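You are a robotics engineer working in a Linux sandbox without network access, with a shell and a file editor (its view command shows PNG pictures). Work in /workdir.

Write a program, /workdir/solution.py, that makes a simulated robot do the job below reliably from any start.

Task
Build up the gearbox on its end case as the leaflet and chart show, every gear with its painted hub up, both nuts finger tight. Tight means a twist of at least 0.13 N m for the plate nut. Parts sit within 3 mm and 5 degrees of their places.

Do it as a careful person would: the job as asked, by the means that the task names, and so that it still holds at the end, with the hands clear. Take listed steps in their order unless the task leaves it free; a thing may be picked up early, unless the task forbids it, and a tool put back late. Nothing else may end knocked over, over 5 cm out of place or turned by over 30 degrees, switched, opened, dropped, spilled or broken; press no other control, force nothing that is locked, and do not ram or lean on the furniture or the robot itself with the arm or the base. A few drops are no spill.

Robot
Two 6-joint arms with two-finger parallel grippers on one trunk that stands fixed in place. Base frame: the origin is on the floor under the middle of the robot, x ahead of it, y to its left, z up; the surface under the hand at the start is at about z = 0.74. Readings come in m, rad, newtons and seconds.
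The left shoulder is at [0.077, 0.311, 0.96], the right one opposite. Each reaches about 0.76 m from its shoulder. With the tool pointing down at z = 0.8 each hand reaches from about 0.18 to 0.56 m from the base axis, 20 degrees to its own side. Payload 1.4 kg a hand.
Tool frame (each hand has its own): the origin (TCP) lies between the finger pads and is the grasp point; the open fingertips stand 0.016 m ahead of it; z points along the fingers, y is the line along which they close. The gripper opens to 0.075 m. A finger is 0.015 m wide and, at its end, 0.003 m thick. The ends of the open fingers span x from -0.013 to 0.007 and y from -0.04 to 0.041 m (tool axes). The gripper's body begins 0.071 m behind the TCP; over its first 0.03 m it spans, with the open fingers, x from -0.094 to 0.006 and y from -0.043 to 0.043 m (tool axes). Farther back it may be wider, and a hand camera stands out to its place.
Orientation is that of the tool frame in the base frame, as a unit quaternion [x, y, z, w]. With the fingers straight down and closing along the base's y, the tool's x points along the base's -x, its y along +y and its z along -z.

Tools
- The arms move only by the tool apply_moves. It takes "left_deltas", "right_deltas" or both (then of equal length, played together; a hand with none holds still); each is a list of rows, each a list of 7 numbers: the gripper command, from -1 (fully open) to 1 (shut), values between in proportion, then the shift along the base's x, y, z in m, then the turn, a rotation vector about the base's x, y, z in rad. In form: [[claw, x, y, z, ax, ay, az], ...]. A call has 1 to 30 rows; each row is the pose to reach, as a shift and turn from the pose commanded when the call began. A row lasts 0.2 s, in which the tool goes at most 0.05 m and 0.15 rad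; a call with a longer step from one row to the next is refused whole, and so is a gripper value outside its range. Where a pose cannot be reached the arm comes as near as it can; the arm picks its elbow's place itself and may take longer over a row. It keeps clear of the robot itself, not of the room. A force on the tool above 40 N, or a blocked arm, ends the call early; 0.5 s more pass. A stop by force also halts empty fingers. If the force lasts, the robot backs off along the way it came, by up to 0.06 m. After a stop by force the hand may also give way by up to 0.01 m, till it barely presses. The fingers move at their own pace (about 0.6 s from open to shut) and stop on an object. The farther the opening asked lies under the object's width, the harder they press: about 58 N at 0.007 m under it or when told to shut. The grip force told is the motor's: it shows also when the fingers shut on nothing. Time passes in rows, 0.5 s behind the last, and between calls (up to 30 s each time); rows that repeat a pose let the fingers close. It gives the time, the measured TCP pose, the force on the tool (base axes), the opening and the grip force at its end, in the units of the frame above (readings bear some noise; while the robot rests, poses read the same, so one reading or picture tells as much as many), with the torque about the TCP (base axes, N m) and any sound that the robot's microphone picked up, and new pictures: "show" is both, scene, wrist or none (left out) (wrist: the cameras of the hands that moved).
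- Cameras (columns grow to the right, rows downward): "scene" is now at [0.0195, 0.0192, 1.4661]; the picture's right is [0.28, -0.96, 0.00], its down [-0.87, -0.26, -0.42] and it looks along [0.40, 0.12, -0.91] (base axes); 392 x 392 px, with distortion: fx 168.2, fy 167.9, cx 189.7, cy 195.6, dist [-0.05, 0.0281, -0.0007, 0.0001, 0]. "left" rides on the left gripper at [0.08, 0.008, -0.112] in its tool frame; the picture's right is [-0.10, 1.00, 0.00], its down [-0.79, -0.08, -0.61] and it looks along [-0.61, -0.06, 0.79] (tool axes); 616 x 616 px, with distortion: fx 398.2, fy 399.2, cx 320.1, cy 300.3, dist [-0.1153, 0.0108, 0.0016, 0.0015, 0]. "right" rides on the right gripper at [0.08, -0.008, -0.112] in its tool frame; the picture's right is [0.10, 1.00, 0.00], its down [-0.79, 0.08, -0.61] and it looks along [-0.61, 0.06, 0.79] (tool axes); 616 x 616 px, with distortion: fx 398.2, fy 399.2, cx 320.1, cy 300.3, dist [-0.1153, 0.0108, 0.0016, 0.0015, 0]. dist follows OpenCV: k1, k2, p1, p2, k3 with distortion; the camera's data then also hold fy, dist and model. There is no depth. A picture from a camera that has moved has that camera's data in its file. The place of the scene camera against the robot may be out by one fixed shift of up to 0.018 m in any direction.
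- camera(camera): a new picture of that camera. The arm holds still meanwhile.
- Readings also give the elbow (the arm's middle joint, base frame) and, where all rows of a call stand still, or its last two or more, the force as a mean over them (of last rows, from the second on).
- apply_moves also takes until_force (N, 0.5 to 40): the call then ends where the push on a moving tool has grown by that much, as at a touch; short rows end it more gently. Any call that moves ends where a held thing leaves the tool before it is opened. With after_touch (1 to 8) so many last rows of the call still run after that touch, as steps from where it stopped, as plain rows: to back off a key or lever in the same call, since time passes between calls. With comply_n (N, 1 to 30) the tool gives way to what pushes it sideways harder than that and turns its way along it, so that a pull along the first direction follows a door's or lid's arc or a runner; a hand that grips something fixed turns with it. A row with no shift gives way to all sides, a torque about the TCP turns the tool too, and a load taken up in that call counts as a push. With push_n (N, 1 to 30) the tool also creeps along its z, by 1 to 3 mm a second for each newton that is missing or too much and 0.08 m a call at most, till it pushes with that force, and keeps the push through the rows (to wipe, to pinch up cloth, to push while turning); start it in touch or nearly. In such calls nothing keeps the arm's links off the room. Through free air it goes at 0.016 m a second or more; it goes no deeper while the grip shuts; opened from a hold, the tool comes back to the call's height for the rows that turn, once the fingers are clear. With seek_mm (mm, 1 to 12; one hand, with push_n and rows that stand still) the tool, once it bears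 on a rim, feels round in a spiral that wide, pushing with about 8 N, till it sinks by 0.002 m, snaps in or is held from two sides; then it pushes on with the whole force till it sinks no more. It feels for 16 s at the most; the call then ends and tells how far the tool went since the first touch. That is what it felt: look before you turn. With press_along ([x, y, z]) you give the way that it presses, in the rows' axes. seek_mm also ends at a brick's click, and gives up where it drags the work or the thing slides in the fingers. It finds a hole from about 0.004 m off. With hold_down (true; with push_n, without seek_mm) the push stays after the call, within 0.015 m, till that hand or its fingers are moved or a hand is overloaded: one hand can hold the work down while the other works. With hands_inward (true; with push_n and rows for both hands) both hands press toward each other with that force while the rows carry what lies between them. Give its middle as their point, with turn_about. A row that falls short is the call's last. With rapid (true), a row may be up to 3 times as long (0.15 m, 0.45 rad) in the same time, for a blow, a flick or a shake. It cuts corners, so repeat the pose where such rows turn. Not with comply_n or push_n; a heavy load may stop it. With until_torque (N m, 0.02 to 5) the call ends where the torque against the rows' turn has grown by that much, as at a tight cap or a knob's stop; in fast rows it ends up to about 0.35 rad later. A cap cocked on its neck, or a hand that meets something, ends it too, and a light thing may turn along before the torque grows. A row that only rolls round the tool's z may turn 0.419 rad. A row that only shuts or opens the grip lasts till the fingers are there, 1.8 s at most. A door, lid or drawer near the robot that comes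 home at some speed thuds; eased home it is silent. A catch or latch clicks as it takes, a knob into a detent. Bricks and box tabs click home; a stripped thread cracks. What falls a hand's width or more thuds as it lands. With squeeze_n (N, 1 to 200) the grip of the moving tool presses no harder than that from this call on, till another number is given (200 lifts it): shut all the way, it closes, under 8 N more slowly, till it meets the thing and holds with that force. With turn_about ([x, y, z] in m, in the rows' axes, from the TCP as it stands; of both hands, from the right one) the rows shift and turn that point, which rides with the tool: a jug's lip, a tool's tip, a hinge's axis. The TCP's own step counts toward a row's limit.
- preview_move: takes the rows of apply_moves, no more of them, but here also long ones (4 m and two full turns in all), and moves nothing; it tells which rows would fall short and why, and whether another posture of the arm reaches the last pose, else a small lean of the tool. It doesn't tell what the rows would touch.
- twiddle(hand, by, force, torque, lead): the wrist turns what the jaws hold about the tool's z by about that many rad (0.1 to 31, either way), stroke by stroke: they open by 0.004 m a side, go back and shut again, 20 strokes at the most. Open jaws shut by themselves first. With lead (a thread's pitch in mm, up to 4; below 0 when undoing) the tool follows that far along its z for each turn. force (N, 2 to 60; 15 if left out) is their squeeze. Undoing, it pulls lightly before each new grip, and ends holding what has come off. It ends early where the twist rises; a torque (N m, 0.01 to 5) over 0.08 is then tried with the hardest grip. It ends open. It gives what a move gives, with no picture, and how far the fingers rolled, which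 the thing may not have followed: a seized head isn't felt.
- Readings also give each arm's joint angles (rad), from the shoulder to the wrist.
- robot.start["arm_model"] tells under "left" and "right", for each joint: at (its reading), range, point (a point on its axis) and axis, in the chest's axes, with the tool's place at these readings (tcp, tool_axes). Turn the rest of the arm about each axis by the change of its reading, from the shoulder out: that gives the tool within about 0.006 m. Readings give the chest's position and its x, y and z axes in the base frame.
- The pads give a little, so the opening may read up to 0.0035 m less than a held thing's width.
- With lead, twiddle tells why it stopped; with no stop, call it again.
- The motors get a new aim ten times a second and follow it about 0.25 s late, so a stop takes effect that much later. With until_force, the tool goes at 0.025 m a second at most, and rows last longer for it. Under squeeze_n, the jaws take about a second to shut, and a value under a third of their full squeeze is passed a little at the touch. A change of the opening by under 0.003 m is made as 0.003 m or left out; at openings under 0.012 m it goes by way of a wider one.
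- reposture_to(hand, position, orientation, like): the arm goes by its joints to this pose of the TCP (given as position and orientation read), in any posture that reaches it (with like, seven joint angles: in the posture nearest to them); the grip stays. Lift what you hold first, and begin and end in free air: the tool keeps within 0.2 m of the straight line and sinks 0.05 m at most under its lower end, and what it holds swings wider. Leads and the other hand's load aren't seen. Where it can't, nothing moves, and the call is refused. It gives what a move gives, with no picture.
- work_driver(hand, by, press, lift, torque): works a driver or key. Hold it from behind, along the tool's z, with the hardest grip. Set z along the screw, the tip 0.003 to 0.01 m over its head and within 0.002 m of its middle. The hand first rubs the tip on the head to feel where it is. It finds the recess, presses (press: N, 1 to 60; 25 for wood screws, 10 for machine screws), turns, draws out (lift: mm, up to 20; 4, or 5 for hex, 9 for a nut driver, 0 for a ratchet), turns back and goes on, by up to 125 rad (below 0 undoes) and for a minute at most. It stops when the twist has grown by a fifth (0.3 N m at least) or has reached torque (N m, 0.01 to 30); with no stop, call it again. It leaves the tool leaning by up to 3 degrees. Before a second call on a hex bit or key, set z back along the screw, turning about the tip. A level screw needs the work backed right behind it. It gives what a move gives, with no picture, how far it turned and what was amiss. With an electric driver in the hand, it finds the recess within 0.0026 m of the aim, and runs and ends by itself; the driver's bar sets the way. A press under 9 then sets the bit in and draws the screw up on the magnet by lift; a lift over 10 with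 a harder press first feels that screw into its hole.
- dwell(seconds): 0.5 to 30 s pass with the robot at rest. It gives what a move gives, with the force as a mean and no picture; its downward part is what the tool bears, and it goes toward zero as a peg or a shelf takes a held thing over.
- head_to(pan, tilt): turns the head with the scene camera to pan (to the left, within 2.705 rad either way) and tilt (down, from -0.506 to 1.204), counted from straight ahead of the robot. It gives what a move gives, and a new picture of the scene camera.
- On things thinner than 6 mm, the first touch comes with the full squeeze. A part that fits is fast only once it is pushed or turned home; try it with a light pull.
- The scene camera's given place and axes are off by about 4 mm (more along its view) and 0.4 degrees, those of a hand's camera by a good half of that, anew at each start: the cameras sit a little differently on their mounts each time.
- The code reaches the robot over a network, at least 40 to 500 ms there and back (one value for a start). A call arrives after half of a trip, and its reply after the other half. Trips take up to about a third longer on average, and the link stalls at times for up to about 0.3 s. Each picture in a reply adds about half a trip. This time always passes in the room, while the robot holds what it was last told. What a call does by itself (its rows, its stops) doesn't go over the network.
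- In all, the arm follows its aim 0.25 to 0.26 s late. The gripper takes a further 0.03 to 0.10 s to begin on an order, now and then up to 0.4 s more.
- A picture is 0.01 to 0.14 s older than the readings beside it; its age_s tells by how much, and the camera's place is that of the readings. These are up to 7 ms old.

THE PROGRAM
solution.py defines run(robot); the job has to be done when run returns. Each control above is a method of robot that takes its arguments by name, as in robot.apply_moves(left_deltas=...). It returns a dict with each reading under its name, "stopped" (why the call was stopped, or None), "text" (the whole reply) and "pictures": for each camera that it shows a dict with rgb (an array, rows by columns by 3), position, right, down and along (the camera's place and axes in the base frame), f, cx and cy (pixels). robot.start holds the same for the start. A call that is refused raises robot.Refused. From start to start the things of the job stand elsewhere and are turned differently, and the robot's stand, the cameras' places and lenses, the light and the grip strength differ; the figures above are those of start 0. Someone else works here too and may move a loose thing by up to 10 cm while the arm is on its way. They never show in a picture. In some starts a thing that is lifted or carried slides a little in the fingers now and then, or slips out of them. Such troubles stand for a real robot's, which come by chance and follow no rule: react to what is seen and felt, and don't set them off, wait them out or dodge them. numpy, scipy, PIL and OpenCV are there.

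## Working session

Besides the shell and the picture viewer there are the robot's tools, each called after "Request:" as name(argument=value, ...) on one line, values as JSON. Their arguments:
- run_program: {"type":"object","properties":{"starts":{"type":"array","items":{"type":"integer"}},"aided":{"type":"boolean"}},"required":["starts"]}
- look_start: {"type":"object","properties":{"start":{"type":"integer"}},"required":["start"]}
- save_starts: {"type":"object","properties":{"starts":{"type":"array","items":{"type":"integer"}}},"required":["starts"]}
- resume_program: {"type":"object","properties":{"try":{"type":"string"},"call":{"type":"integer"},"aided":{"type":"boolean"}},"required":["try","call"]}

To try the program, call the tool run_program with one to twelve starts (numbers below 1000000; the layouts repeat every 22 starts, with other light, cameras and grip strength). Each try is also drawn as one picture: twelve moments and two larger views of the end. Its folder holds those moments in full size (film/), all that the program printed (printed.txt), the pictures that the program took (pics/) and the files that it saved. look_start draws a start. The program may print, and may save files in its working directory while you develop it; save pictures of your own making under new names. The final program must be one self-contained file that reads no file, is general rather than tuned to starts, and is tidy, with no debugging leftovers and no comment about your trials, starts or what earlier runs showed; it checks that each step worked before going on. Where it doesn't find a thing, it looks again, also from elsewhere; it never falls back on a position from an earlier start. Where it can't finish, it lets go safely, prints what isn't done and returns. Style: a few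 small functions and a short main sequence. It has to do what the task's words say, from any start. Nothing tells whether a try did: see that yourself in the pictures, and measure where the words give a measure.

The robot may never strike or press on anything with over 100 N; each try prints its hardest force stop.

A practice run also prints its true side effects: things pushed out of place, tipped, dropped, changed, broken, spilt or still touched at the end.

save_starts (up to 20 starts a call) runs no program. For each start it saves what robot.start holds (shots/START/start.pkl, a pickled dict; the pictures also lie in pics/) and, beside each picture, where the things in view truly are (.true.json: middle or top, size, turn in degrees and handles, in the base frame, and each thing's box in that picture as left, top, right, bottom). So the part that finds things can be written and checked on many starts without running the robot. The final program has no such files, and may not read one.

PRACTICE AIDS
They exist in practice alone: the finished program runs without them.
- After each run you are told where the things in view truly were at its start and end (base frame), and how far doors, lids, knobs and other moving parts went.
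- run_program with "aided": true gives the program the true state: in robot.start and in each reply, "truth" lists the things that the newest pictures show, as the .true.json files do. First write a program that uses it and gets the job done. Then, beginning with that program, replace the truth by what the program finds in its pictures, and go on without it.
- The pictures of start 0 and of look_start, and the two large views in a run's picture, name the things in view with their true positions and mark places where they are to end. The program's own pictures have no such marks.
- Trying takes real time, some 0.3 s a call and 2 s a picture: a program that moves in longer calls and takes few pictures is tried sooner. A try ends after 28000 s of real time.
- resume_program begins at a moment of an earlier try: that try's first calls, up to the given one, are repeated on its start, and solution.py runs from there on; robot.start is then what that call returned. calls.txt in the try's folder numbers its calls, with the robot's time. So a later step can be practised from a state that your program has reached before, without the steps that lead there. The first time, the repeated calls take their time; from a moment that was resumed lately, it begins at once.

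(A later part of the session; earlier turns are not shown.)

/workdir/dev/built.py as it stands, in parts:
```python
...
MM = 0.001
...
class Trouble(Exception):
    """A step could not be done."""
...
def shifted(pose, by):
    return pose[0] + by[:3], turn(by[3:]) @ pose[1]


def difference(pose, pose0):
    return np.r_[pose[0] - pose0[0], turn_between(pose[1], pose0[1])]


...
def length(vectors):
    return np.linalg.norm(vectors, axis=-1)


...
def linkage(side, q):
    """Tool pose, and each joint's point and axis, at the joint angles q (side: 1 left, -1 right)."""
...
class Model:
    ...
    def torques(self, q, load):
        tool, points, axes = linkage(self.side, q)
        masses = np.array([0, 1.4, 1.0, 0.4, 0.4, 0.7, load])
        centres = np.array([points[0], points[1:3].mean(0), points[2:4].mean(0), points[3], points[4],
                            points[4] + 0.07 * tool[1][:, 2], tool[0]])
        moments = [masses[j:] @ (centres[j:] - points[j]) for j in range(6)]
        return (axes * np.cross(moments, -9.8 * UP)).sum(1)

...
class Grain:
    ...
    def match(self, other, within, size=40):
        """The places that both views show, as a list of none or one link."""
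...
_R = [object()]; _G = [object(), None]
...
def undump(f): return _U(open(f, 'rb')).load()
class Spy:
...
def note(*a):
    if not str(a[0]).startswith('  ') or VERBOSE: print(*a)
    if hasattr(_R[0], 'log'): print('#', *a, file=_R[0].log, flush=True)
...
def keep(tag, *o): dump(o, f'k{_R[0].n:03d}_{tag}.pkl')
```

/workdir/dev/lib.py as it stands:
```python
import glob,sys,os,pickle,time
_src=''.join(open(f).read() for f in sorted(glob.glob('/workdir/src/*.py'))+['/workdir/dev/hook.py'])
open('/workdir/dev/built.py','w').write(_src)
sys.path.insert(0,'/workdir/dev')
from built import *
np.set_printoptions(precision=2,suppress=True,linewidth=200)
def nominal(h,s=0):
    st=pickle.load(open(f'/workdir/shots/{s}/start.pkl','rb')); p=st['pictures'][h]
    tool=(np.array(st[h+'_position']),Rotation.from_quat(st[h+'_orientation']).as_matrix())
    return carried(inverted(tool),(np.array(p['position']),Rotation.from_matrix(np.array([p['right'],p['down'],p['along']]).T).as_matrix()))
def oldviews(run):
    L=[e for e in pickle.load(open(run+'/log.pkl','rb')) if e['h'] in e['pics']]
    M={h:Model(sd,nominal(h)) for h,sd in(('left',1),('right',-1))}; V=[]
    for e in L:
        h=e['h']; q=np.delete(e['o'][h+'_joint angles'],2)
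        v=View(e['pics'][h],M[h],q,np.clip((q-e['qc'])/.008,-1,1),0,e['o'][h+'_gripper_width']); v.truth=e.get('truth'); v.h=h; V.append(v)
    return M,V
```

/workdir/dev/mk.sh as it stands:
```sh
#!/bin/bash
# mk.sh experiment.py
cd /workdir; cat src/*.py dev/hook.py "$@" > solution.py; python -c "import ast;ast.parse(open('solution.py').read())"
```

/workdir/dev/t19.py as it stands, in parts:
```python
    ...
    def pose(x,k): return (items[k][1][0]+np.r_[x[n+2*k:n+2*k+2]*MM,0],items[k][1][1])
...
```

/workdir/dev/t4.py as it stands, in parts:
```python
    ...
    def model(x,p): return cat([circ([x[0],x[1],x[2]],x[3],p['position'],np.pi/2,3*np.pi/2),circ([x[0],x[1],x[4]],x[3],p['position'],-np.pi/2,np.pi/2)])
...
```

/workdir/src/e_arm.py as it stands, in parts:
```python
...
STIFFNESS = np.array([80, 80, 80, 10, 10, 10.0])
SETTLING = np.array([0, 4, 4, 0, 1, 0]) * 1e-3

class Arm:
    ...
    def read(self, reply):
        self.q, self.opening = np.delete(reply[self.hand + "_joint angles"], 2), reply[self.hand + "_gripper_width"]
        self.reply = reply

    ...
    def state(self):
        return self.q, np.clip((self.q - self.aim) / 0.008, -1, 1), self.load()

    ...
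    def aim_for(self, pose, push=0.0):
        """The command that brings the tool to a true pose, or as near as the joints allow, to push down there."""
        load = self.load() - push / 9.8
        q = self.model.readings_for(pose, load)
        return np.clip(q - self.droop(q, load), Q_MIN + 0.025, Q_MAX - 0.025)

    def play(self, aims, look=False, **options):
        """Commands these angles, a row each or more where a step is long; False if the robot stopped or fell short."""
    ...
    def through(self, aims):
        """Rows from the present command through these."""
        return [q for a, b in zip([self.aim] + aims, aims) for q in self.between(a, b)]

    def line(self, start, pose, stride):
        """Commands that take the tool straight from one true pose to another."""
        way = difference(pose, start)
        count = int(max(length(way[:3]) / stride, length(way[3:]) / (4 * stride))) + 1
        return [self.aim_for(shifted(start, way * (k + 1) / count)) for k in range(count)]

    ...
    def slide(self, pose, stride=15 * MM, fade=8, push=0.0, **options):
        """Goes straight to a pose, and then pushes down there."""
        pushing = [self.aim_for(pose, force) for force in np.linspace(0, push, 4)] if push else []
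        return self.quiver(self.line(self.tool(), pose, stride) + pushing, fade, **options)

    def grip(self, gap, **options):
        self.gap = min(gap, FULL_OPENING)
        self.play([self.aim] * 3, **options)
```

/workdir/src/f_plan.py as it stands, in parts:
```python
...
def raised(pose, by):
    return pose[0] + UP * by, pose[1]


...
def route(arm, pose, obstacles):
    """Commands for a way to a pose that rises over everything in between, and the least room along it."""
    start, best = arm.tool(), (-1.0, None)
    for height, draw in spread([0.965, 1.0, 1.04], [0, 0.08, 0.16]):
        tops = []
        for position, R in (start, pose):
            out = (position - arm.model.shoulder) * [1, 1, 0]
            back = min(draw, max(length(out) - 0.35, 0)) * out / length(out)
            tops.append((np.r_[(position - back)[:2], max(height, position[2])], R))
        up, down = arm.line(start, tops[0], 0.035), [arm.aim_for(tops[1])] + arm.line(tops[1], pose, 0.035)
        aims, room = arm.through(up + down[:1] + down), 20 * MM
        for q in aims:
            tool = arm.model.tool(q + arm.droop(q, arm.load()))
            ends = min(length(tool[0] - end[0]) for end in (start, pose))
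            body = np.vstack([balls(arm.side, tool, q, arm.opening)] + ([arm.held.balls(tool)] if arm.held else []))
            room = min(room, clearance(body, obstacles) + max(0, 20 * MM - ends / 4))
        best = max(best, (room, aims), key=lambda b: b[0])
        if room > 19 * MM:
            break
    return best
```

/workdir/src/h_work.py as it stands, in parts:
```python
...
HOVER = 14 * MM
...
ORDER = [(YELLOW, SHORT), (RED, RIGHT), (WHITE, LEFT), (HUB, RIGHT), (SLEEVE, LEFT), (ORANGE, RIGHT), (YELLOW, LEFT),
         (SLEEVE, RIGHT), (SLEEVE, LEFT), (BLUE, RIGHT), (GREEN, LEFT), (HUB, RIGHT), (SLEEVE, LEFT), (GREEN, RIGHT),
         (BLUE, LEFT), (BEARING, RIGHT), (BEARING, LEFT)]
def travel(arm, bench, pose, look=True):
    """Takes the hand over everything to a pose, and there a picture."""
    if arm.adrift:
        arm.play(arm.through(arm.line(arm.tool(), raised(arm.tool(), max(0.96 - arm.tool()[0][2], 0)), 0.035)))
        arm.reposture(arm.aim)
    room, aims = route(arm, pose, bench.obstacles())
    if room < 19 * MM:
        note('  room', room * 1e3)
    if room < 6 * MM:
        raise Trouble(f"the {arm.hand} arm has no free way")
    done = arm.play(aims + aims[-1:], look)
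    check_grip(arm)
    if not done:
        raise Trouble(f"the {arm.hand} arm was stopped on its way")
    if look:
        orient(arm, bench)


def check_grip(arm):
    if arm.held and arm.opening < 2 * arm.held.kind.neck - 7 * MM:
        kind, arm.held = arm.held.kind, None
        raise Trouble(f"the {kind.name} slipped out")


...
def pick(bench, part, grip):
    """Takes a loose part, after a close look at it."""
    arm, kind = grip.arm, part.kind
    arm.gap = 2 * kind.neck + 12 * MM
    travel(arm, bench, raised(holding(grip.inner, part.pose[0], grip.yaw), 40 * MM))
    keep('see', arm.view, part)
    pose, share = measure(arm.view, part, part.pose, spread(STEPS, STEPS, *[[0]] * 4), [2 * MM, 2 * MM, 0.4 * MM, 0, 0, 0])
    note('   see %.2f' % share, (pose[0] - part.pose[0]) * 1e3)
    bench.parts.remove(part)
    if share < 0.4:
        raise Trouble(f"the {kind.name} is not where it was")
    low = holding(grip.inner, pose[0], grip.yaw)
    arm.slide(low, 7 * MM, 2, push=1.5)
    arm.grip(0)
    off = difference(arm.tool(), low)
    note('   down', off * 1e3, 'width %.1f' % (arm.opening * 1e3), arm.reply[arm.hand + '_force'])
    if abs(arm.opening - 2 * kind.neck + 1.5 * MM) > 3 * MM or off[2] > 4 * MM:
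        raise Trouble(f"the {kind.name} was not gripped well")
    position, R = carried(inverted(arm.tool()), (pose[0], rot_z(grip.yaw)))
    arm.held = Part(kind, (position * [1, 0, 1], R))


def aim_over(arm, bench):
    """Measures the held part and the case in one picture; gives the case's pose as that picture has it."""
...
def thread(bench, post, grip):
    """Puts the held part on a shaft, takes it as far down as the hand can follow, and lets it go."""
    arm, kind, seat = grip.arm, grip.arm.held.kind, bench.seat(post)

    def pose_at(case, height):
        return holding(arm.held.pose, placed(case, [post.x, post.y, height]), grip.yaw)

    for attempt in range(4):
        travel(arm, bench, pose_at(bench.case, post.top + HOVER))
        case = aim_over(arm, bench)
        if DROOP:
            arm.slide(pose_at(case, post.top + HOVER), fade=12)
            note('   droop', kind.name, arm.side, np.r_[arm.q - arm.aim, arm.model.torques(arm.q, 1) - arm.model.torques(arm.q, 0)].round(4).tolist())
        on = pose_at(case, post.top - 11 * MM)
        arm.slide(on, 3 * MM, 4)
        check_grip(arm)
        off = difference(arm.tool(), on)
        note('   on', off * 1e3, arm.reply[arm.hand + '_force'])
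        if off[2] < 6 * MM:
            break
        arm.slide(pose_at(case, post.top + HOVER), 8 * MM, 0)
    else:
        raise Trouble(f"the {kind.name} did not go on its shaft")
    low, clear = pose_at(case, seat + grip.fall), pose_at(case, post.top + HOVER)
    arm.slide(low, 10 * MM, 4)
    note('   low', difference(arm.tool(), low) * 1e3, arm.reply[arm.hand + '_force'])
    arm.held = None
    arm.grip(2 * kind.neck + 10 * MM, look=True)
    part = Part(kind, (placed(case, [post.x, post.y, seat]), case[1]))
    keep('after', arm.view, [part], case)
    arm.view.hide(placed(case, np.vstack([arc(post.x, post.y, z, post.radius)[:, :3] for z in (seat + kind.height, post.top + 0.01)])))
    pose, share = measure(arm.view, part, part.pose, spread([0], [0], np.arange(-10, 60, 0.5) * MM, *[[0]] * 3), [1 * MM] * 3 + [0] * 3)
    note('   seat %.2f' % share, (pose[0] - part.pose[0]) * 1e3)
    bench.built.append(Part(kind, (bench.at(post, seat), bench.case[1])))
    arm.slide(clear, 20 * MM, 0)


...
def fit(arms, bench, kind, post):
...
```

Request:
resume_program(try="014_start8", call=18, aided=true)

```text
start 8: the program ran to its end; ended at 89 s after 13 calls; force stops 0; side effects: gb idler is still touched; picture: runs/015_start8/film.png
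truly, at the start (base frame, m): eighteen tooth gear middle [0.582, 0.22, 0.75], turned 62.0 degrees; forty tooth gear middle [0.644, 0.413, 0.75], turned -104.0 degrees; twenty-three tooth gear middle [0.524, 0.423, 0.75], turned -44.0 degrees; spacer sleeve middle [0.449, -0.456, 0.745], turned -121.0 degrees; synchro hub middle [0.569, -0.42, 0.745], turned -167.0 degrees; twenty-three tooth gear middle [0.355, 0.176, 0.75], turned 33.0 degrees; thirty-five tooth gear middle [0.397, 0.303, 0.75], turned 107.0 degrees; spacer sleeve middle [0.405, -0.315, 0.745], turned -75.0 degrees; spacer sleeve middle [0.717, -0.224, 0.745], turned 3.0 degrees; twenty-seven tooth gear middle [0.421, 0.426, 0.75], turned 104.0 degrees; thirty-one tooth gear middle [0.583, 0.311, 0.75], turned -4.0 degrees; spacer sleeve middle [0.482, -0.321, 0.745], turned -50.0 degrees; synchro hub middle [0.368, -0.011, 0.745], turned -100.0 degrees; thirty-one tooth gear middle [0.653, -0.072, 0.75], turned -87.0 degrees; twenty-seven tooth gear middle [0.507, 0.215, 0.75], turned 23.0 degrees; sealed bearing middle [0.344, -0.251, 0.746], turned 25.0 degrees
truly, at the end (base frame, m): eighteen tooth gear middle [0.582, 0.22, 0.75], turned 62.0 degrees; forty tooth gear middle [0.644, 0.413, 0.75], turned -104.0 degrees; twenty-three tooth gear middle [0.468, 0.059, 0.822], turned -75.0 degrees; spacer sleeve middle [0.449, -0.456, 0.745], turned -121.0 degrees; synchro hub middle [0.569, -0.42, 0.745], turned -167.0 degrees; twenty-three tooth gear middle [0.355, 0.176, 0.75], turned 33.0 degrees; thirty-five tooth gear middle [0.397, 0.303, 0.75], turned 107.0 degrees; spacer sleeve middle [0.405, -0.315, 0.745], turned -75.0 degrees; spacer sleeve middle [0.717, -0.224, 0.745], turned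 3.0 degrees; twenty-seven tooth gear middle [0.421, 0.426, 0.75], turned 104.0 degrees; thirty-one tooth gear middle [0.583, 0.311, 0.75], turned -4.0 degrees; spacer sleeve middle [0.482, -0.321, 0.745], turned -50.0 degrees; synchro hub middle [0.368, -0.011, 0.745], turned -100.0 degrees; thirty-one tooth gear middle [0.653, -0.072, 0.75], turned -87.0 degrees; twenty-seven tooth gear middle [0.507, 0.215, 0.75], turned 23.0 degrees; sealed bearing middle [0.344, -0.251, 0.746], turned 25.0 degrees
hover [-6.7  2.7 15.8  6.2 11.6 -0.2] [-2.4, 0.7, 0.0] [  3.6 -10.3  23.9  48.3   1.8   2.7]
[] [452.8  67.2 809.7] [459.8  64.3 794. ] [([0.456, 0.061, 0.819], 1), ([0.355, 0.176, 0.75], 0)]
on [  1.5  -2.9  -0.7 -14.6 -11.9  -2.1] [-1.3, 0.6, -0.9] [ 1.1 -3.3  8.4 22.8 -4.4  2.9]
[([0.465, 0.054, 0.804], 1), ([0.355, 0.176, 0.75], 0)]
push 2 [  3.4  -4.3  -0.5 -13.1 -13.6  -6.4] [-0.5, 0.2, 0.8] [  1.2   0.2  -6.4 -19.5  -3.   -0.7]
[([0.467, 0.053, 0.804], 1), ([0.355, 0.176, 0.75], 0)]
push 4 [  3.   -3.8  -0.  -13.1 -18.6  -8.2] [-0.5, 0.2, 3.5] [  1.2 -12.6  -7.5 -61.9   0.3  -3.3]
[([0.466, 0.054, 0.804], 1), ([0.355, 0.176, 0.75], 0)]
up [  1.9  -3.4  13.9  -8.8 -12.3  -4.8] [-1.9, 1.3, -2.2] [ 2.4 19.3 10.6 -0.7 -2.2 -1. ]
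hover [-8.8 -0.1 15.7  9.3 14.5 -7.1] [-2.7, 1.6, 0.3] [  6.4 -11.7  23.6  51.3  -0.2   1. ]
[] [451.3  65.5 810.2] [460.5  65.3 794.7] [([0.455, 0.059, 0.82], 1), ([0.355, 0.176, 0.75], 0)]
on [ 1.  -5.9 -1.  -8.8 -7.9 -1.9] [0.8, 0.3, 0.0] [ 7.2  1.  -3.6 37.6  2.5  6.4]
[([0.465, 0.053, 0.804], 0), ([0.355, 0.176, 0.75], 0)]
push 2 [  2.4  -5.7  -1.6 -11.3 -12.3  -3.5] [-1.3, 0.2, 0.6] [  5.2   2.6  -8.6 -16.5   2.8   3.9]
[([0.466, 0.052, 0.804], 0), ([0.355, 0.176, 0.75], 0)]
push 4 [  3.3  -6.3  -1.4 -14.2 -14.6  -6.7] [1.2, -0.5, 2.0] [  4.2  -7.6 -18.3 -52.    2.1   2.3]
[([0.468, 0.052, 0.804], 1), ([0.355, 0.176, 0.75], 0)]
up [  3.2  -0.6  16.5  -8.4 -15.3  -3. ] [-0.6, 0.4, -1.3] [-2.6 10.6 12.7  2.1 -4.3 -5.4]
```

```bash
cd /workdir; python - <<'EOF'
p='src/e_arm.py'; s=open(p).read()
a=s.index("    def line("); b=s.index("    def grip(")
s=s[:a]+'''    def line(self, start, pose, stride, push=0.0):
        """Commands that take the tool straight from one true pose to another."""
        way = difference(pose, start)
        count = int(max(length(way[:3]) / stride, length(way[3:]) / (4 * stride))) + 1
        return [self.aim_for(shifted(start, way * k / count), push) for k in range(count + 1)]

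    def glide(self, pose, stride=15 * MM, push=0.0, **options):
        """Goes straight to a pose; each joint's command leads by its friction."""
        aims = np.array(self.line(self.tool(), pose, stride, push))
        steps = np.diff(aims, axis=0)
        ways = np.clip(8 * steps / (abs(steps).max() + 1e-6), -1, 1)
        aims = [q + abs(self.friction(q)) * way for q, way in zip(aims[1:], ways)]
        return self.play(aims + aims[-1:], **options)

    def settle(self, aim, **options):
        """Comes to rest at a command, with a fading quiver that keeps the joints from sticking short of it."""
        strengths = np.r_[1, 2.1, np.linspace(2.1, 1.3, 8), 0]
        return self.play([aim + self.friction(aim) * strength * (-1) ** k for k, strength in enumerate(strengths)], **options)

    def sweep(self):
        """The tool's shift per radian of the shoulder's lifting joint."""
        tool, points, axes = linkage(self.side, self.q)
        return np.cross(axes[1], tool[0] - points[1])

    def poise(self, pose, above, within):
        """Comes to rest over a pose, so that the shoulder alone can lower the tool onto it."""
        for _ in range(4):
            self.settle(self.aim_for(pose) + LIFT * above / self.sweep()[2])
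            off = self.tool()[0] - pose[0]
            miss = off - self.sweep() * off[2] / self.sweep()[2]
            note('   poise', np.r_[miss[:2], off[2]] * 1e3, self.held and self.held.kind.name, np.r_[self.q - self.aim, self.model.torques(self.q, 1) - self.model.torques(self.q, 0)].round(4).tolist())
            if length(miss) < within:
                break

    def lower(self, height, push, **options):
        """Lowers the tool by the shoulder alone, while friction holds the other joints, and pushes there."""
        lever, friction = -self.sweep()[2], self.friction(self.q)[1]
        lead = (self.tool()[0][2] - height) / lever + push * lever / STIFFNESS[1]
        return self.play([self.aim + LIFT * (friction + lead * share) for share in (0, 0.2, 0.4, 0.6, 0.8, 1, 1)], **options)

'''+s[b:]
s=s.replace("SETTLING = ","LIFT = np.eye(6)[1]\nSETTLING = ")
open(p,'w').write(s)

p='src/h_work.py'; s=open(p).read()
s=s.replace('''    arm.slide(low, 7 * MM, 2, push=1.5)
''','''    arm.glide(raised(low, 14 * MM), 10 * MM)
    arm.poise(low, 10 * MM, 2 * MM)
    arm.lower(low[0][2], 2.0)
''')
a=s.index("    for attempt in range(4):\n        travel(arm, bench, pose_at"); b=s.index("    note('   low'")
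s=s[:a]+'''    travel(arm, bench, pose_at(bench.case, post.top + HOVER), look=False)
    for attempt in range(4):
        arm.settle(arm.aim_for(pose_at(bench.case, post.top + HOVER)), look=True)
        check_grip(arm)
        case = aim_over(arm, bench)
        top = pose_at(case, post.top - 1 * MM)
        arm.poise(top, 10 * MM, 1.2 * MM)
        arm.lower(top[0][2] - 6 * MM, 1.5)
        off = difference(arm.tool(), top)
        note('   on', off * 1e3, arm.reply[arm.hand + '_force'])
        if off[2] < -2.5 * MM:
            break
        arm.glide(pose_at(case, post.top + HOVER), 8 * MM)
    else:
        raise Trouble(f"the {kind.name} did not go on its shaft")
    low, clear = pose_at(case, seat + grip.fall), pose_at(case, post.top + HOVER)
    arm.glide(low, 6 * MM, push=0.5)
'''+s[b:]
s=s.replace("arm.slide(clear, 20 * MM, 0)","arm.glide(clear, 20 * MM)")
s=s.replace("arm.play(arm.through(arm.line(arm.tool(), raised(arm.tool(), max(0.96 - arm.tool()[0][2], 0)), 0.035)))","arm.glide(raised(arm.tool(), max(0.96 - arm.tool()[0][2], 0)), 0.035)")
open(p,'w').write(s)
p='src/f_plan.py'; s=open(p).read()
s=s.replace('''        up, down = arm.line(start, tops[0], 0.035), [arm.aim_for(tops[1])] + arm.line(tops[1], pose, 0.035)
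        aims, room = arm.through(up + down[:1] + down), 20 * MM''','''        up, down = arm.line(start, tops[0], 0.035), arm.line(tops[1], pose, 0.035)
        aims, room = arm.through(up[1:] + down[:1] + down), 20 * MM''')
open(p,'w').write(s)
EOF
cat > dev/e9.py <<'EOF'
def run(robot):
    robot=_R[0]=Spy(robot)
    arms,bench=undump(STATE)
    try:
        for kind,post in ORDER[len(bench.built):UPTO]:
            keep('state',arms,bench)
            fit(arms,bench,kind,post)
    except Trouble as e: note('TROUBLE',e)
    keep('state',arms,bench)
EOF
cat > dev/rs.sh <<'EOF'
#!/bin/bash
# rs.sh state.pkl upto [experiment]
cd /workdir; echo "STATE='/workdir/$1'; UPTO=$2" > /tmp/st.py; dev/mk.sh /tmp/st.py ${3:-dev/e9.py}
EOF
chmod +x dev/rs.sh; dev/rs.sh runs/014_start8/k018_state.pkl 7
cat > dev/lg.sh <<'EOF'
#!/bin/bash
# lg.sh run : notes only
grep -v "None \[\]$" /workdir/runs/$1/log.txt | grep -v "#    found" | sed 's/\] [a-zA-Z ]* \[[-0-9., e]*\]$/]/' | cut -c1-${2:-170}
EOF
chmod +x dev/lg.sh
```

```text
(no output)
```

Request:
resume_program(try="014_start8", call=18)

```text
start 8: the program ran to its end; ended at 434 s after 146 calls; force stops 0; side effects: none; picture: runs/016_start8/film.png
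truly, at the start (base frame, m): eighteen tooth gear middle [0.582, 0.22, 0.75], turned 62.0 degrees; forty tooth gear middle [0.644, 0.413, 0.75], turned -104.0 degrees; twenty-three tooth gear middle [0.524, 0.423, 0.75], turned -44.0 degrees; spacer sleeve middle [0.449, -0.456, 0.745], turned -121.0 degrees; synchro hub middle [0.569, -0.42, 0.745], turned -167.0 degrees; twenty-three tooth gear middle [0.355, 0.176, 0.75], turned 33.0 degrees; thirty-five tooth gear middle [0.397, 0.303, 0.75], turned 107.0 degrees; spacer sleeve middle [0.405, -0.315, 0.745], turned -75.0 degrees; spacer sleeve middle [0.717, -0.224, 0.745], turned 3.0 degrees; twenty-seven tooth gear middle [0.421, 0.426, 0.75], turned 104.0 degrees; thirty-one tooth gear middle [0.583, 0.311, 0.75], turned -4.0 degrees; spacer sleeve middle [0.482, -0.321, 0.745], turned -50.0 degrees; synchro hub middle [0.368, -0.011, 0.745], turned -100.0 degrees; thirty-one tooth gear middle [0.653, -0.072, 0.75], turned -87.0 degrees; twenty-seven tooth gear middle [0.507, 0.215, 0.75], turned 23.0 degrees; sealed bearing middle [0.344, -0.251, 0.746], turned 25.0 degrees
truly, at the end (base frame, m): eighteen tooth gear middle [0.5, 0.039, 0.78], turned -12.0 degrees; forty tooth gear middle [0.5, -0.019, 0.78], turned -124.0 degrees; twenty-three tooth gear middle [0.464, 0.059, 0.78], turned -71.0 degrees; spacer sleeve middle [0.449, -0.456, 0.745], turned -121.0 degrees; synchro hub middle [0.569, -0.42, 0.745], turned -167.0 degrees; twenty-three tooth gear middle [0.5, 0.039, 0.8], turned 40.0 degrees; thirty-five tooth gear middle [0.5, -0.019, 0.81], turned 105.0 degrees; spacer sleeve middle [0.405, -0.315, 0.745], turned -75.0 degrees; spacer sleeve middle [0.717, -0.224, 0.745], turned 3.0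 degrees; thirty-one tooth gear middle [0.583, 0.311, 0.75], turned -4.0 degrees; spacer sleeve middle [0.444, 0.023, 0.771], turned 86.0 degrees; synchro hub middle [0.5, -0.019, 0.795], turned -65.0 degrees; thirty-one tooth gear middle [0.653, -0.072, 0.75], turned -87.0 degrees; twenty-seven tooth gear middle [0.507, 0.215, 0.75], turned 23.0 degrees; sealed bearing middle [0.344, -0.251, 0.746], turned 25.0 degrees; sealed bearing middle [0.669, -0.363, 0.746], turned -6.0 degrees
  ! 8 stopped in row 6 (left hand): the held thing left the tool; the commanded pose is now the measured one ['stopped in row 6 (left hand): the held thing left the tool; the commanded pose is now the measured one']
the yellow gear slipped out
the white gear is not where it was
  ! 107 stopped in row 6 (left hand): the held thing left the tool; the commanded pose is now the measured one ['stopped in row 6 (left hand): the held thing left the tool; the commanded pose is now the measured one']
the orange gear slipped out
```

```bash
cd /workdir; dev/lg.sh 016_start8
```

```text
#   > yellow gear left cost 2.6 [ 50.   15.8 -15.5] fall 12.0
#    loc 0 [-0.  0.  0. -0. -0.  0.]
#    see 0.64 [ 0.5 -0.9  0.1]
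#    poise [-0.2  2.5 12.4]
#    poise [-2.3  1.3 10.2]
#    poise [-0.8  0.6 11.6]
#    down [  1.1   1.5   0.8   6.5 -13.8   2.8] width 28.7 [-1.9, -0.7, 3.6]
8 69.4 apply_moves {'left_deltas': 22, 'show': 'none'} stopped in row 6 (left hand): the held thing left the tool; the commanded pose is now the measured one ['stopped in
# the yellow gear slipped out
#    loc 406 [-0.2 -0.3 -0.3 -1.1  1.6 -1.3]
#    loc 376 [-0.1 -0.2  0.2  0.1 -0.2  1.6]
#   > yellow gear left cost 2.6 [ 50.   16.1 -15.5] fall 12.0
#    loc 0 [-0.  0.  0. -0. -0.  0.]
#    see 0.61 [ 1.5 -0.9  0.3]
#    poise [-0.9  2.1 13.3]
#    poise [-0.5  1.1 13.7]
#    down [ 1.7  1.3  0.6  4.1 -9.1  2.8] width 28.8 [-3.6, 0.2, 3.8]
#    held 0.43 [-0.1 -0.1 -0.  -0.3  0.2  0.4] case 0.54 [ 0.3 -0.2  0.1 -1.1 -0.3  0.4]
#    poise [ 0.2 -0.3 16.4]
#    on [ 1.2  0.8 -7.2  7.4 -7.6  6.2] [-0.6, 1.3, 0.4]
#    low [ 0.5 -0.1  2.1 -2.2 -7.1  2.4] [1.6, -0.1, -0.1]
#    seat 0.40 [0.1 1.  0.1]
#   > red gear left cost 2.3 [35.  11.7 -5.8] fall 36.00000000000001
#    loc 85 [ 0.6 -0.8 -0.2 -0.5  0.1 -2.4]
#    see 0.71 [-0.2 -0.2 -0.1]
#    poise [-2.8 -2.6  3.2]
#    poise [-0.9  1.7 16.1]
#    down [ 0.4  1.   0.4 -0.8 -2.8  2.2] width 29.0 [-3.7, 0.2, 3.0]
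#    held 0.40 [ 0.1 -0.  -0.3  2.9 -7.2 -2. ] case 0.68 [ 0.2  1.1  0.3 -0.3  0.9  1.4]
#    poise [-1.  -0.8  6.4]
#    poise [ 2.7 -1.8 14.5]
#    poise [-1.8 -3.   7.6]
#    poise [-0.9 -3.2  9.2]
#    on [-0.3 -1.4 -1.8 -4.6  3.1 -1. ] [-3.6, 2.4, -2.9]
#    held 0.18 [ 0.3 -0.7  0.1  0.6 -1.5 -0.4] case 0.81 [-0.7  0.2 -0.1  1.1  0.5  0.3]
#    poise [ 1.2 -1.9  7.2]
#    poise [-1.3 -0.9  3.8]
#    poise [-0.3 -1.6 11.2]
#    poise [-1.9 -1.6  9. ]
#    on [-0.1  0.4 -4.7  3.9  2.1  4.8] [-2.9, 3.0, -4.3]
#    low [ 1.3  0.5  2.1  1.4 -4.4  6.4] [0.2, -0.5, -3.1]
#    seat 0.67 [ 1.9 -0.9  0.1]
#   > white gear left cost 2.5 [ 30.   -8.2 -83. ] fall 52.00000000000001
#    loc 70 [-0.7 -0.7 -0.6  1.2  2.1 -3. ]
#    see 0.05 [-1.1  0.4 -0.1]
# the white gear is not where it was
#    loc 276 [ 0.4  1.  -0.   1.5 -0.7  1.8]
#    loc 307 [ 0.1  0.1 -0.1  1.1 -0.3  0.2]
#   > white gear left cost 2.5 [ 30.  -16.9 -83. ] fall 52.00000000000001
#    loc 94 [-0.7 -1.4  0.1 -1.4  0.5 -2.3]
#    see 0.85 [-0.2 -0.  -0. ]
#    poise [-0.9 -1.5  9.4]
#    down [ 0.2  1.2 -0.5  1.5 -4.9  1.7] width 33.4 [-5.0, 1.6, 2.7]
#    held 0.29 [ 0.4 -0.2  0.1 -4.3  1.1  2.5] case 0.72 [-0.6 -1.  -0.  -0.1  0.  -1.4]
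#    poise [1.1 1.5 5.9]
#    poise [0.7 4.8 3.4]
#    poise [0.2 1.6 5.2]
#    poise [ 1.6 -1.2 14.8]
#    on [ 1.   1.4 -9.9 12.  20.8  6.3] [-0.1, -0.5, -0.3]
#    low [-0.1  0.7 -0.9  3.2  3.1  3.9] [0.7, -0.2, 1.1]
#    seat 0.15 [ 0.5  0.1 -0.1]
#   > brass hub right cost 1.9 [25.  44.  78.3] fall 36.00000000000001
#    loc 52 [-1.2 -1.5 -0.6 -2.4  1.2  1.8]
#    see 0.81 [ 0.2  0.1 -0.2]
#    poise [-1.5 -0.8 13.7]
#    down [-2.7 -0.9 -1.1 -2.4  4.2  6.9] width 54.3 [-4.0, -0.6, 4.7]
#    held 0.53 [-0.1  0.1  0.8  3.7 -0.1 -1.7] case 0.76 [-0.4 -0.8  0.9  2.3 -0.9  0.5]
#    poise [-0.4  0.7  7.3]
#    on [ -0.2   0.6  -4.9 -10.6   1.8  -0.7] [-1.5, -0.9, -1.7]
#    low [-0.4  1.5 -0.1 -5.5 -2.1  0.4] [0.0, -0.2, -1.0]
#    seat 0.37 [-0.2 -0.2 -0.3]
#   > sleeve right cost 2.1 [35.  -2.1  0.8] fall 36.00000000000001
#    loc 86 [ 0.4 -0.6 -0.1 -0.9  0.1 -1.4]
#    see 0.86 [ 3.  -1.3 -0.3]
#    poise [ 0.6  0.3 14.2]
#    down [ 0.4  2.7 -0.6 -0.9 -0.3  7.7] width 26.6 [-2.5, 0.9, 4.7]
#    held 0.59 [  -4.8    0.     7.    -3.8 -213.5    2.2] case 0.80 [ 0.1 -1.6  0.7  1.3  0.4 -0.6]
#    poise [-15.3 -13.3  -8.1]
#    poise [-18.8 -13.3 -22.7]
#    poise [-18.  -16.4 -20. ]
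#    poise [-16.5 -11.3  -5.5]
#    on [-18.4 -15.  -19.6 -38.8  48.1   1.3] [0.6, 0.9, 0.3]
#    low [-17.1  -3.2  -4.5 -29.8  60.2  15.6] [-2.7, -0.9, 0.9]
#    seat 0.21 [0.2 0.1 0.2]
#   > orange gear left cost 1.7 [30.   1.5  1.7] fall 12.0
#    loc 114 [-0.4  1.3  0.3  0.2 -0.6  4.4]
#    see 0.76 [-0.1 -0.6 -0.1]
#    poise [ 0.3  0.8 12.6]
#    down [ 1.7  0.5  1.   2.3 -3.6  2.3] width 29.0 [-2.4, 1.4, 6.4]
107 338.2 apply_moves {'left_deltas': 19, 'show': 'none'} stopped in row 6 (left hand): the held thing left the tool; the commanded pose is now the measured one ['stopped
# the orange gear slipped out
#    loc 365 [ 0.7  1.9  0.5  1.9 -1.1  0.9]
#    loc 428 [-0.3  0.   0.3  0.2  0.   0.9]
#   > orange gear left cost 1.7 [30.   1.5  1.7] fall 12.0
#    loc 107 [-1.1 -0.8 -0.8 -1.6  4.1 -1.6]
#    see 0.70 [-0.2 -0.5 -0.1]
#    poise [-0.2  1.4 12.7]
#    down [ 0.7  0.6  0.6  0.6 -2.2  2. ] width 28.9 [-3.5, 0.9, 7.5]
#    held 0.47 [ 0.5 -0.1  0.4  1.2 -1.4 -0.7] case 0.77 [-0.4 -0.3  0.4  0.1 -0.1  1. ]
#    poise [ 1.1 -5.  14.1]
#    poise [-1.6 -1.3  7.1]
#    poise [-2.5 -2.  11.2]
#    poise [ 0.2 -1.8 16.2]
#    on [ 1.2  0.3 -4.8 11.4  6.   2.8] [-2.0, 1.6, -1.2]
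#    low [ 0.8  1.1 -1.   2.  -9.7  5. ] [0.4, -0.6, -0.7]
#    seat 0.30 [0.2 1.2 0.3]
#   > yellow gear left cost 1.5 [ 30. -15.  -8.] fall 12.0
#    loc 95 [ 0.4 -1.6  0.5 -1.8 -2.  -5.3]
#    see 0.83 [ 0.1  0.3 -0.1]
#    poise [ 0.9 -1.5 12.1]
#    down [  3.4  -2.6   0.6  -2.5 -11.9  -3. ] width 29.0 [-1.4, 1.1, 4.8]
#    held 0.22 [ 0.3 -0.2 -0.1  1.4 -7.2 -0.9] case 0.77 [-0.5  0.2 -0.1  0.4  0.7  1.6]
#    poise [-1.1  2.2  9.4]
#    poise [ 0.9 -0.1 14. ]
#    on [ 0.9 -0.7 -9.9  7.  14.2 -2.6] [-1.8, -1.1, -1.4]
#    low [ 0.3 -0.8  0.4 -0.5  4.1 -2.3] [0.0, -0.5, 0.6]
#    seat 0.65 [  0.5  -0.4 -10.4]
```

View /workdir/runs/016_start8/film.png

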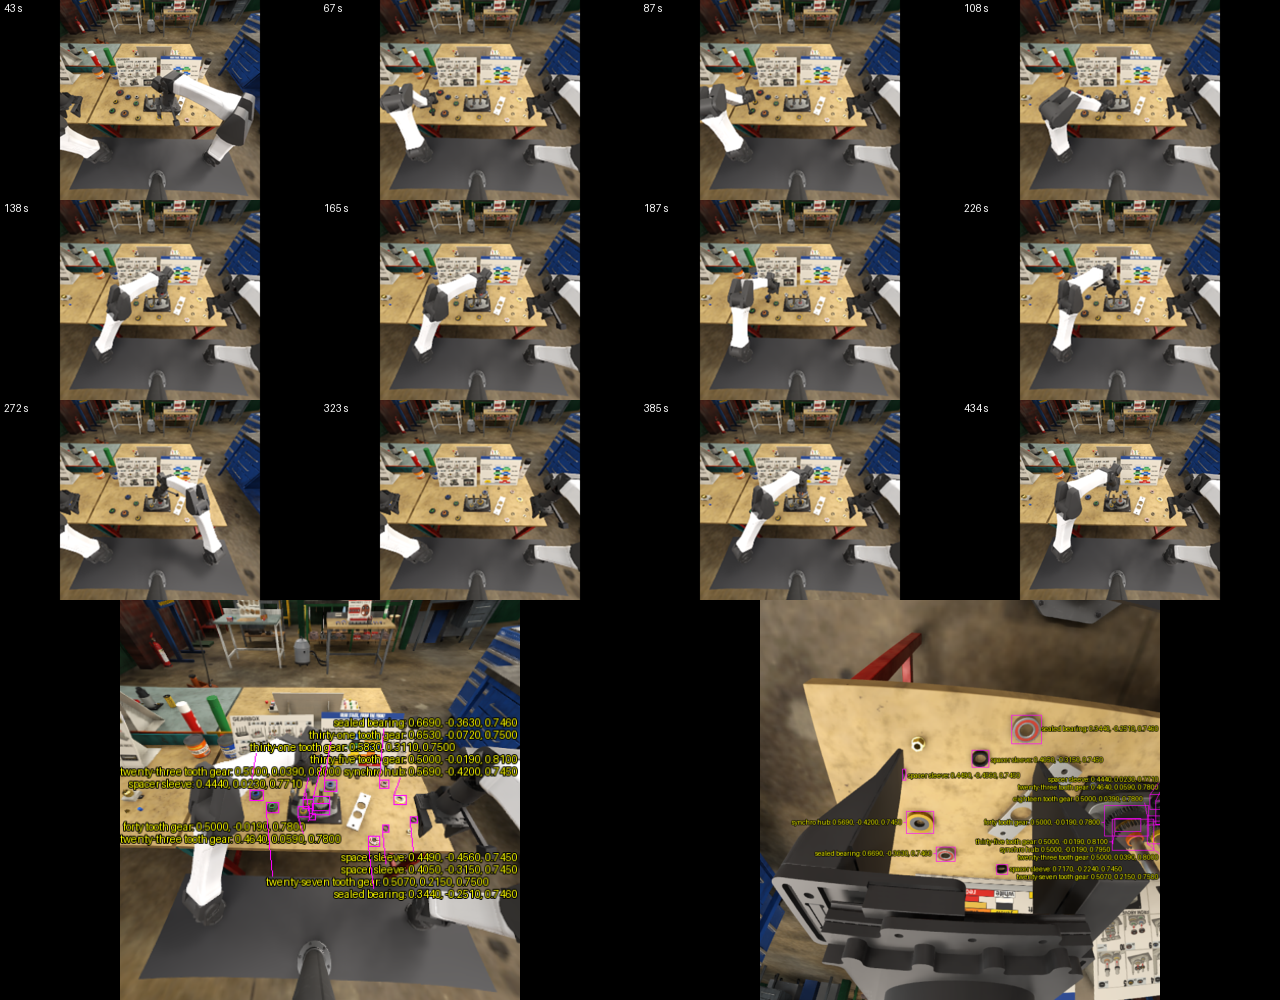

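```bash
cd /workdir; grep -B1 "#    poise" runs/016_start8/log.txt | grep -v "^--" | awk '/apply_moves/{r=$5} /poise/{print r,$0}' | sed 's/#    poise//' | python -c "
import sys,re,numpy as np
np.set_printoptions(precision=0,suppress=True,linewidth=200)
for l in sys.stdin:
    m=re.match(r'(\S+)\s+(\[.*?\]) (.*?) (\[.*\])',l); a=np.array(eval(m[4])); print(m[1],m[2].ljust(20),m[3].ljust(12),a[:6]*1e3,a[7:11].round(2).tolist())
"; ls runs/016_start8; python dev/ov.py 4 70 3 runs/016_start8/k*_over.pkl
```

```text
11, [-0.2  2.5 12.4]     None         [-3. -1.  1.  5.  3.  0.] [4.49, 2.97, 1.62, 0.05]
11, [-2.3  1.3 10.2]     None         [-3. -2. 12. -1. -0. -1.] [4.46, 2.94, 1.61, 0.05]
11, [-0.8  0.6 11.6]     None         [-1. -2.  8. -2.  1.  0.] [4.47, 2.96, 1.62, 0.05]
11, [-0.9  2.1 13.3]     None         [-4. -6.  1. 12. -0.  0.] [4.4, 2.93, 1.62, 0.05]
11, [-0.5  1.1 13.7]     None         [-2. -6.  3.  6.  1. -1.] [4.41, 2.94, 1.62, 0.05]
11, [ 0.2 -0.3 16.4]     yellow gear  [-0. -3. 13. 19. -4. -2.] [4.41, 3.32, 1.61, -0.14]
14, [-2.8 -2.6  3.2]     None         [ 3.  4. 24. -4.  2.  3.] [5.57, 3.34, 1.06, 0.06]
14, [-0.9  1.7 16.1]     None         [-2. -8.  6.  3.  0. -1.] [5.63, 3.41, 1.11, 0.06]
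12, [-1.  -0.8  6.4]     red gear     [  0.  36.  30.  39. -12.   1.] [5.1, 3.44, 0.97, -0.19]
12, [ 2.7 -1.8 14.5]     red gear     [ -2.  36.   4.  48. -12.  -2.] [5.14, 3.48, 1.01, -0.19]
12, [-1.8 -3.   7.6]     red gear     [  4.  32.  32.  34. -12.   1.] [5.11, 3.45, 0.98, -0.19]
12, [-0.9 -3.2  9.2]     red gear     [  2.  34.  23.  39. -14.   1.] [5.12, 3.46, 0.99, -0.18]
12, [ 1.2 -1.9  7.2]     red gear     [ -1.  47.   8.  49. -14.   0.] [5.12, 3.44, 0.97, -0.19]
12, [-1.3 -0.9  3.8]     red gear     [  0.  38.  35.  35. -14.   2.] [5.09, 3.43, 0.96, -0.19]
12, [-0.3 -1.6 11.2]     red gear     [  0.  28.  28.  36. -14.  -2.] [5.11, 3.47, 1.0, -0.19]
12, [-1.9 -1.6  9. ]     red gear     [  2.  28.  35.  35. -10.   0.] [5.1, 3.45, 0.98, -0.19]
14, [-0.9 -1.5  9.4]     None         [  2.  -2.  20. -13.   1.   1.] [5.52, 3.23, 0.91, 0.07]
11, [1.1 1.5 5.9]        white gear   [-2. 21. -0. 11.  7. -3.] [4.78, 3.0, 0.53, 0.43]
11, [0.7 4.8 3.4]        white gear   [-6. 12. 25. -3.  7. -4.] [4.76, 3.0, 0.53, 0.43]
11, [0.2 1.6 5.2]        white gear   [-2. 10. 23. -7.  6.  1.] [4.77, 3.02, 0.54, 0.43]
11, [ 1.6 -1.2 14.8]     white gear   [  1.  10. -12.  14.   7.   3.] [4.8, 3.05, 0.58, 0.43]
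11, [-1.5 -0.8 13.7]     None         [ 2. -9. 12. -1.  3. -4.] [4.02, 2.54, 0.71, 0.0]
11, [-0.4  0.7  7.3]     brass hub    [ 3. 14. 15.  2. 12.  2.] [4.92, 2.93, 0.48, 0.21]
11, [ 0.6  0.3 14.2]     None         [-0. -5.  3. -0. -2. -3.] [3.98, 2.64, 1.09, -0.01]
13, [-15.3 -13.3  -8.1]  sleeve       [  2. -24.  40. -23.  12.   3.] [4.98, 2.73, 0.34, -0.16]
12, [-18.8 -13.3 -22.7]  sleeve       [  2.  30. -14.  24.  -1.   3.] [4.94, 2.62, 0.23, -0.14]
12, [-18.  -16.4 -20. ]  sleeve       [ -2. -21.  80. -30.  -2.  -1.] [4.93, 2.67, 0.26, -0.14]
12, [-16.5 -11.3  -5.5]  sleeve       [  2.  -4. -10.   6.  -1.  -1.] [4.99, 2.71, 0.34, -0.14]
11, [ 0.3  0.8 12.6]     None         [-2. -3. -0.  8.  0.  1.] [3.14, 2.37, 0.93, 0.07]
11, [-0.2  1.4 12.7]     None         [-3. -5.  2.  7.  2.  0.] [3.2, 2.4, 0.94, 0.07]
12, [ 1.1 -5.  14.1]     orange gear  [  3.  34. -10.  32.  -9.   4.] [5.16, 3.22, 0.78, -0.17]
12, [-1.6 -1.3  7.1]     orange gear  [  1.  29.  21.  25. -12.  -0.] [5.11, 3.19, 0.73, -0.17]
12, [-2.5 -2.  11.2]     orange gear  [ 3. 21. 21. 27. -9.  4.] [5.11, 3.2, 0.75, -0.17]
12, [ 0.2 -1.8 16.2]     orange gear  [ -0.  22.   2.  34. -11.   2.] [5.13, 3.22, 0.77, -0.17]
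11, [ 0.9 -1.5 12.1]     None         [ 2.  0. -3.  8. -0.  0.] [2.98, 2.32, 0.93, 0.02]
11, [-1.1  2.2  9.4]     yellow gear  [-2.  9. 16. 16. -3. -3.] [4.81, 3.34, 0.87, -0.08]
11, [ 0.9 -0.1 14. ]     yellow gear  [-0.  9.  2. 18. -0. -2.] [4.84, 3.36, 0.89, -0.09]
calls.txt
film
film.png
k000_state.pkl
k001_see.pkl
k013_look.pkl
k014_see.pkl
k021_over.pkl
k025_after.pkl
k026_state.pkl
k027_see.pkl
k034_over.pkl
k041_over.pkl
k048_after.pkl
k049_state.pkl
k050_see.pkl
k053_look.pkl
k054_see.pkl
k060_over.pkl
k067_after.pkl
k068_state.pkl
k072_see.pkl
k078_over.pkl
k082_after.pkl
k083_state.pkl
k084_see.pkl
k090_over.pkl
k097_after.pkl
k098_state.pkl
k102_see.pkl
k118_look.pkl
k119_see.pkl
k125_over.pkl
k132_after.pkl
k133_state.pkl
k134_see.pkl
k140_over.pkl
k145_after.pkl
k146_state.pkl
log.txt
pics
printed.txt
solution.py
```

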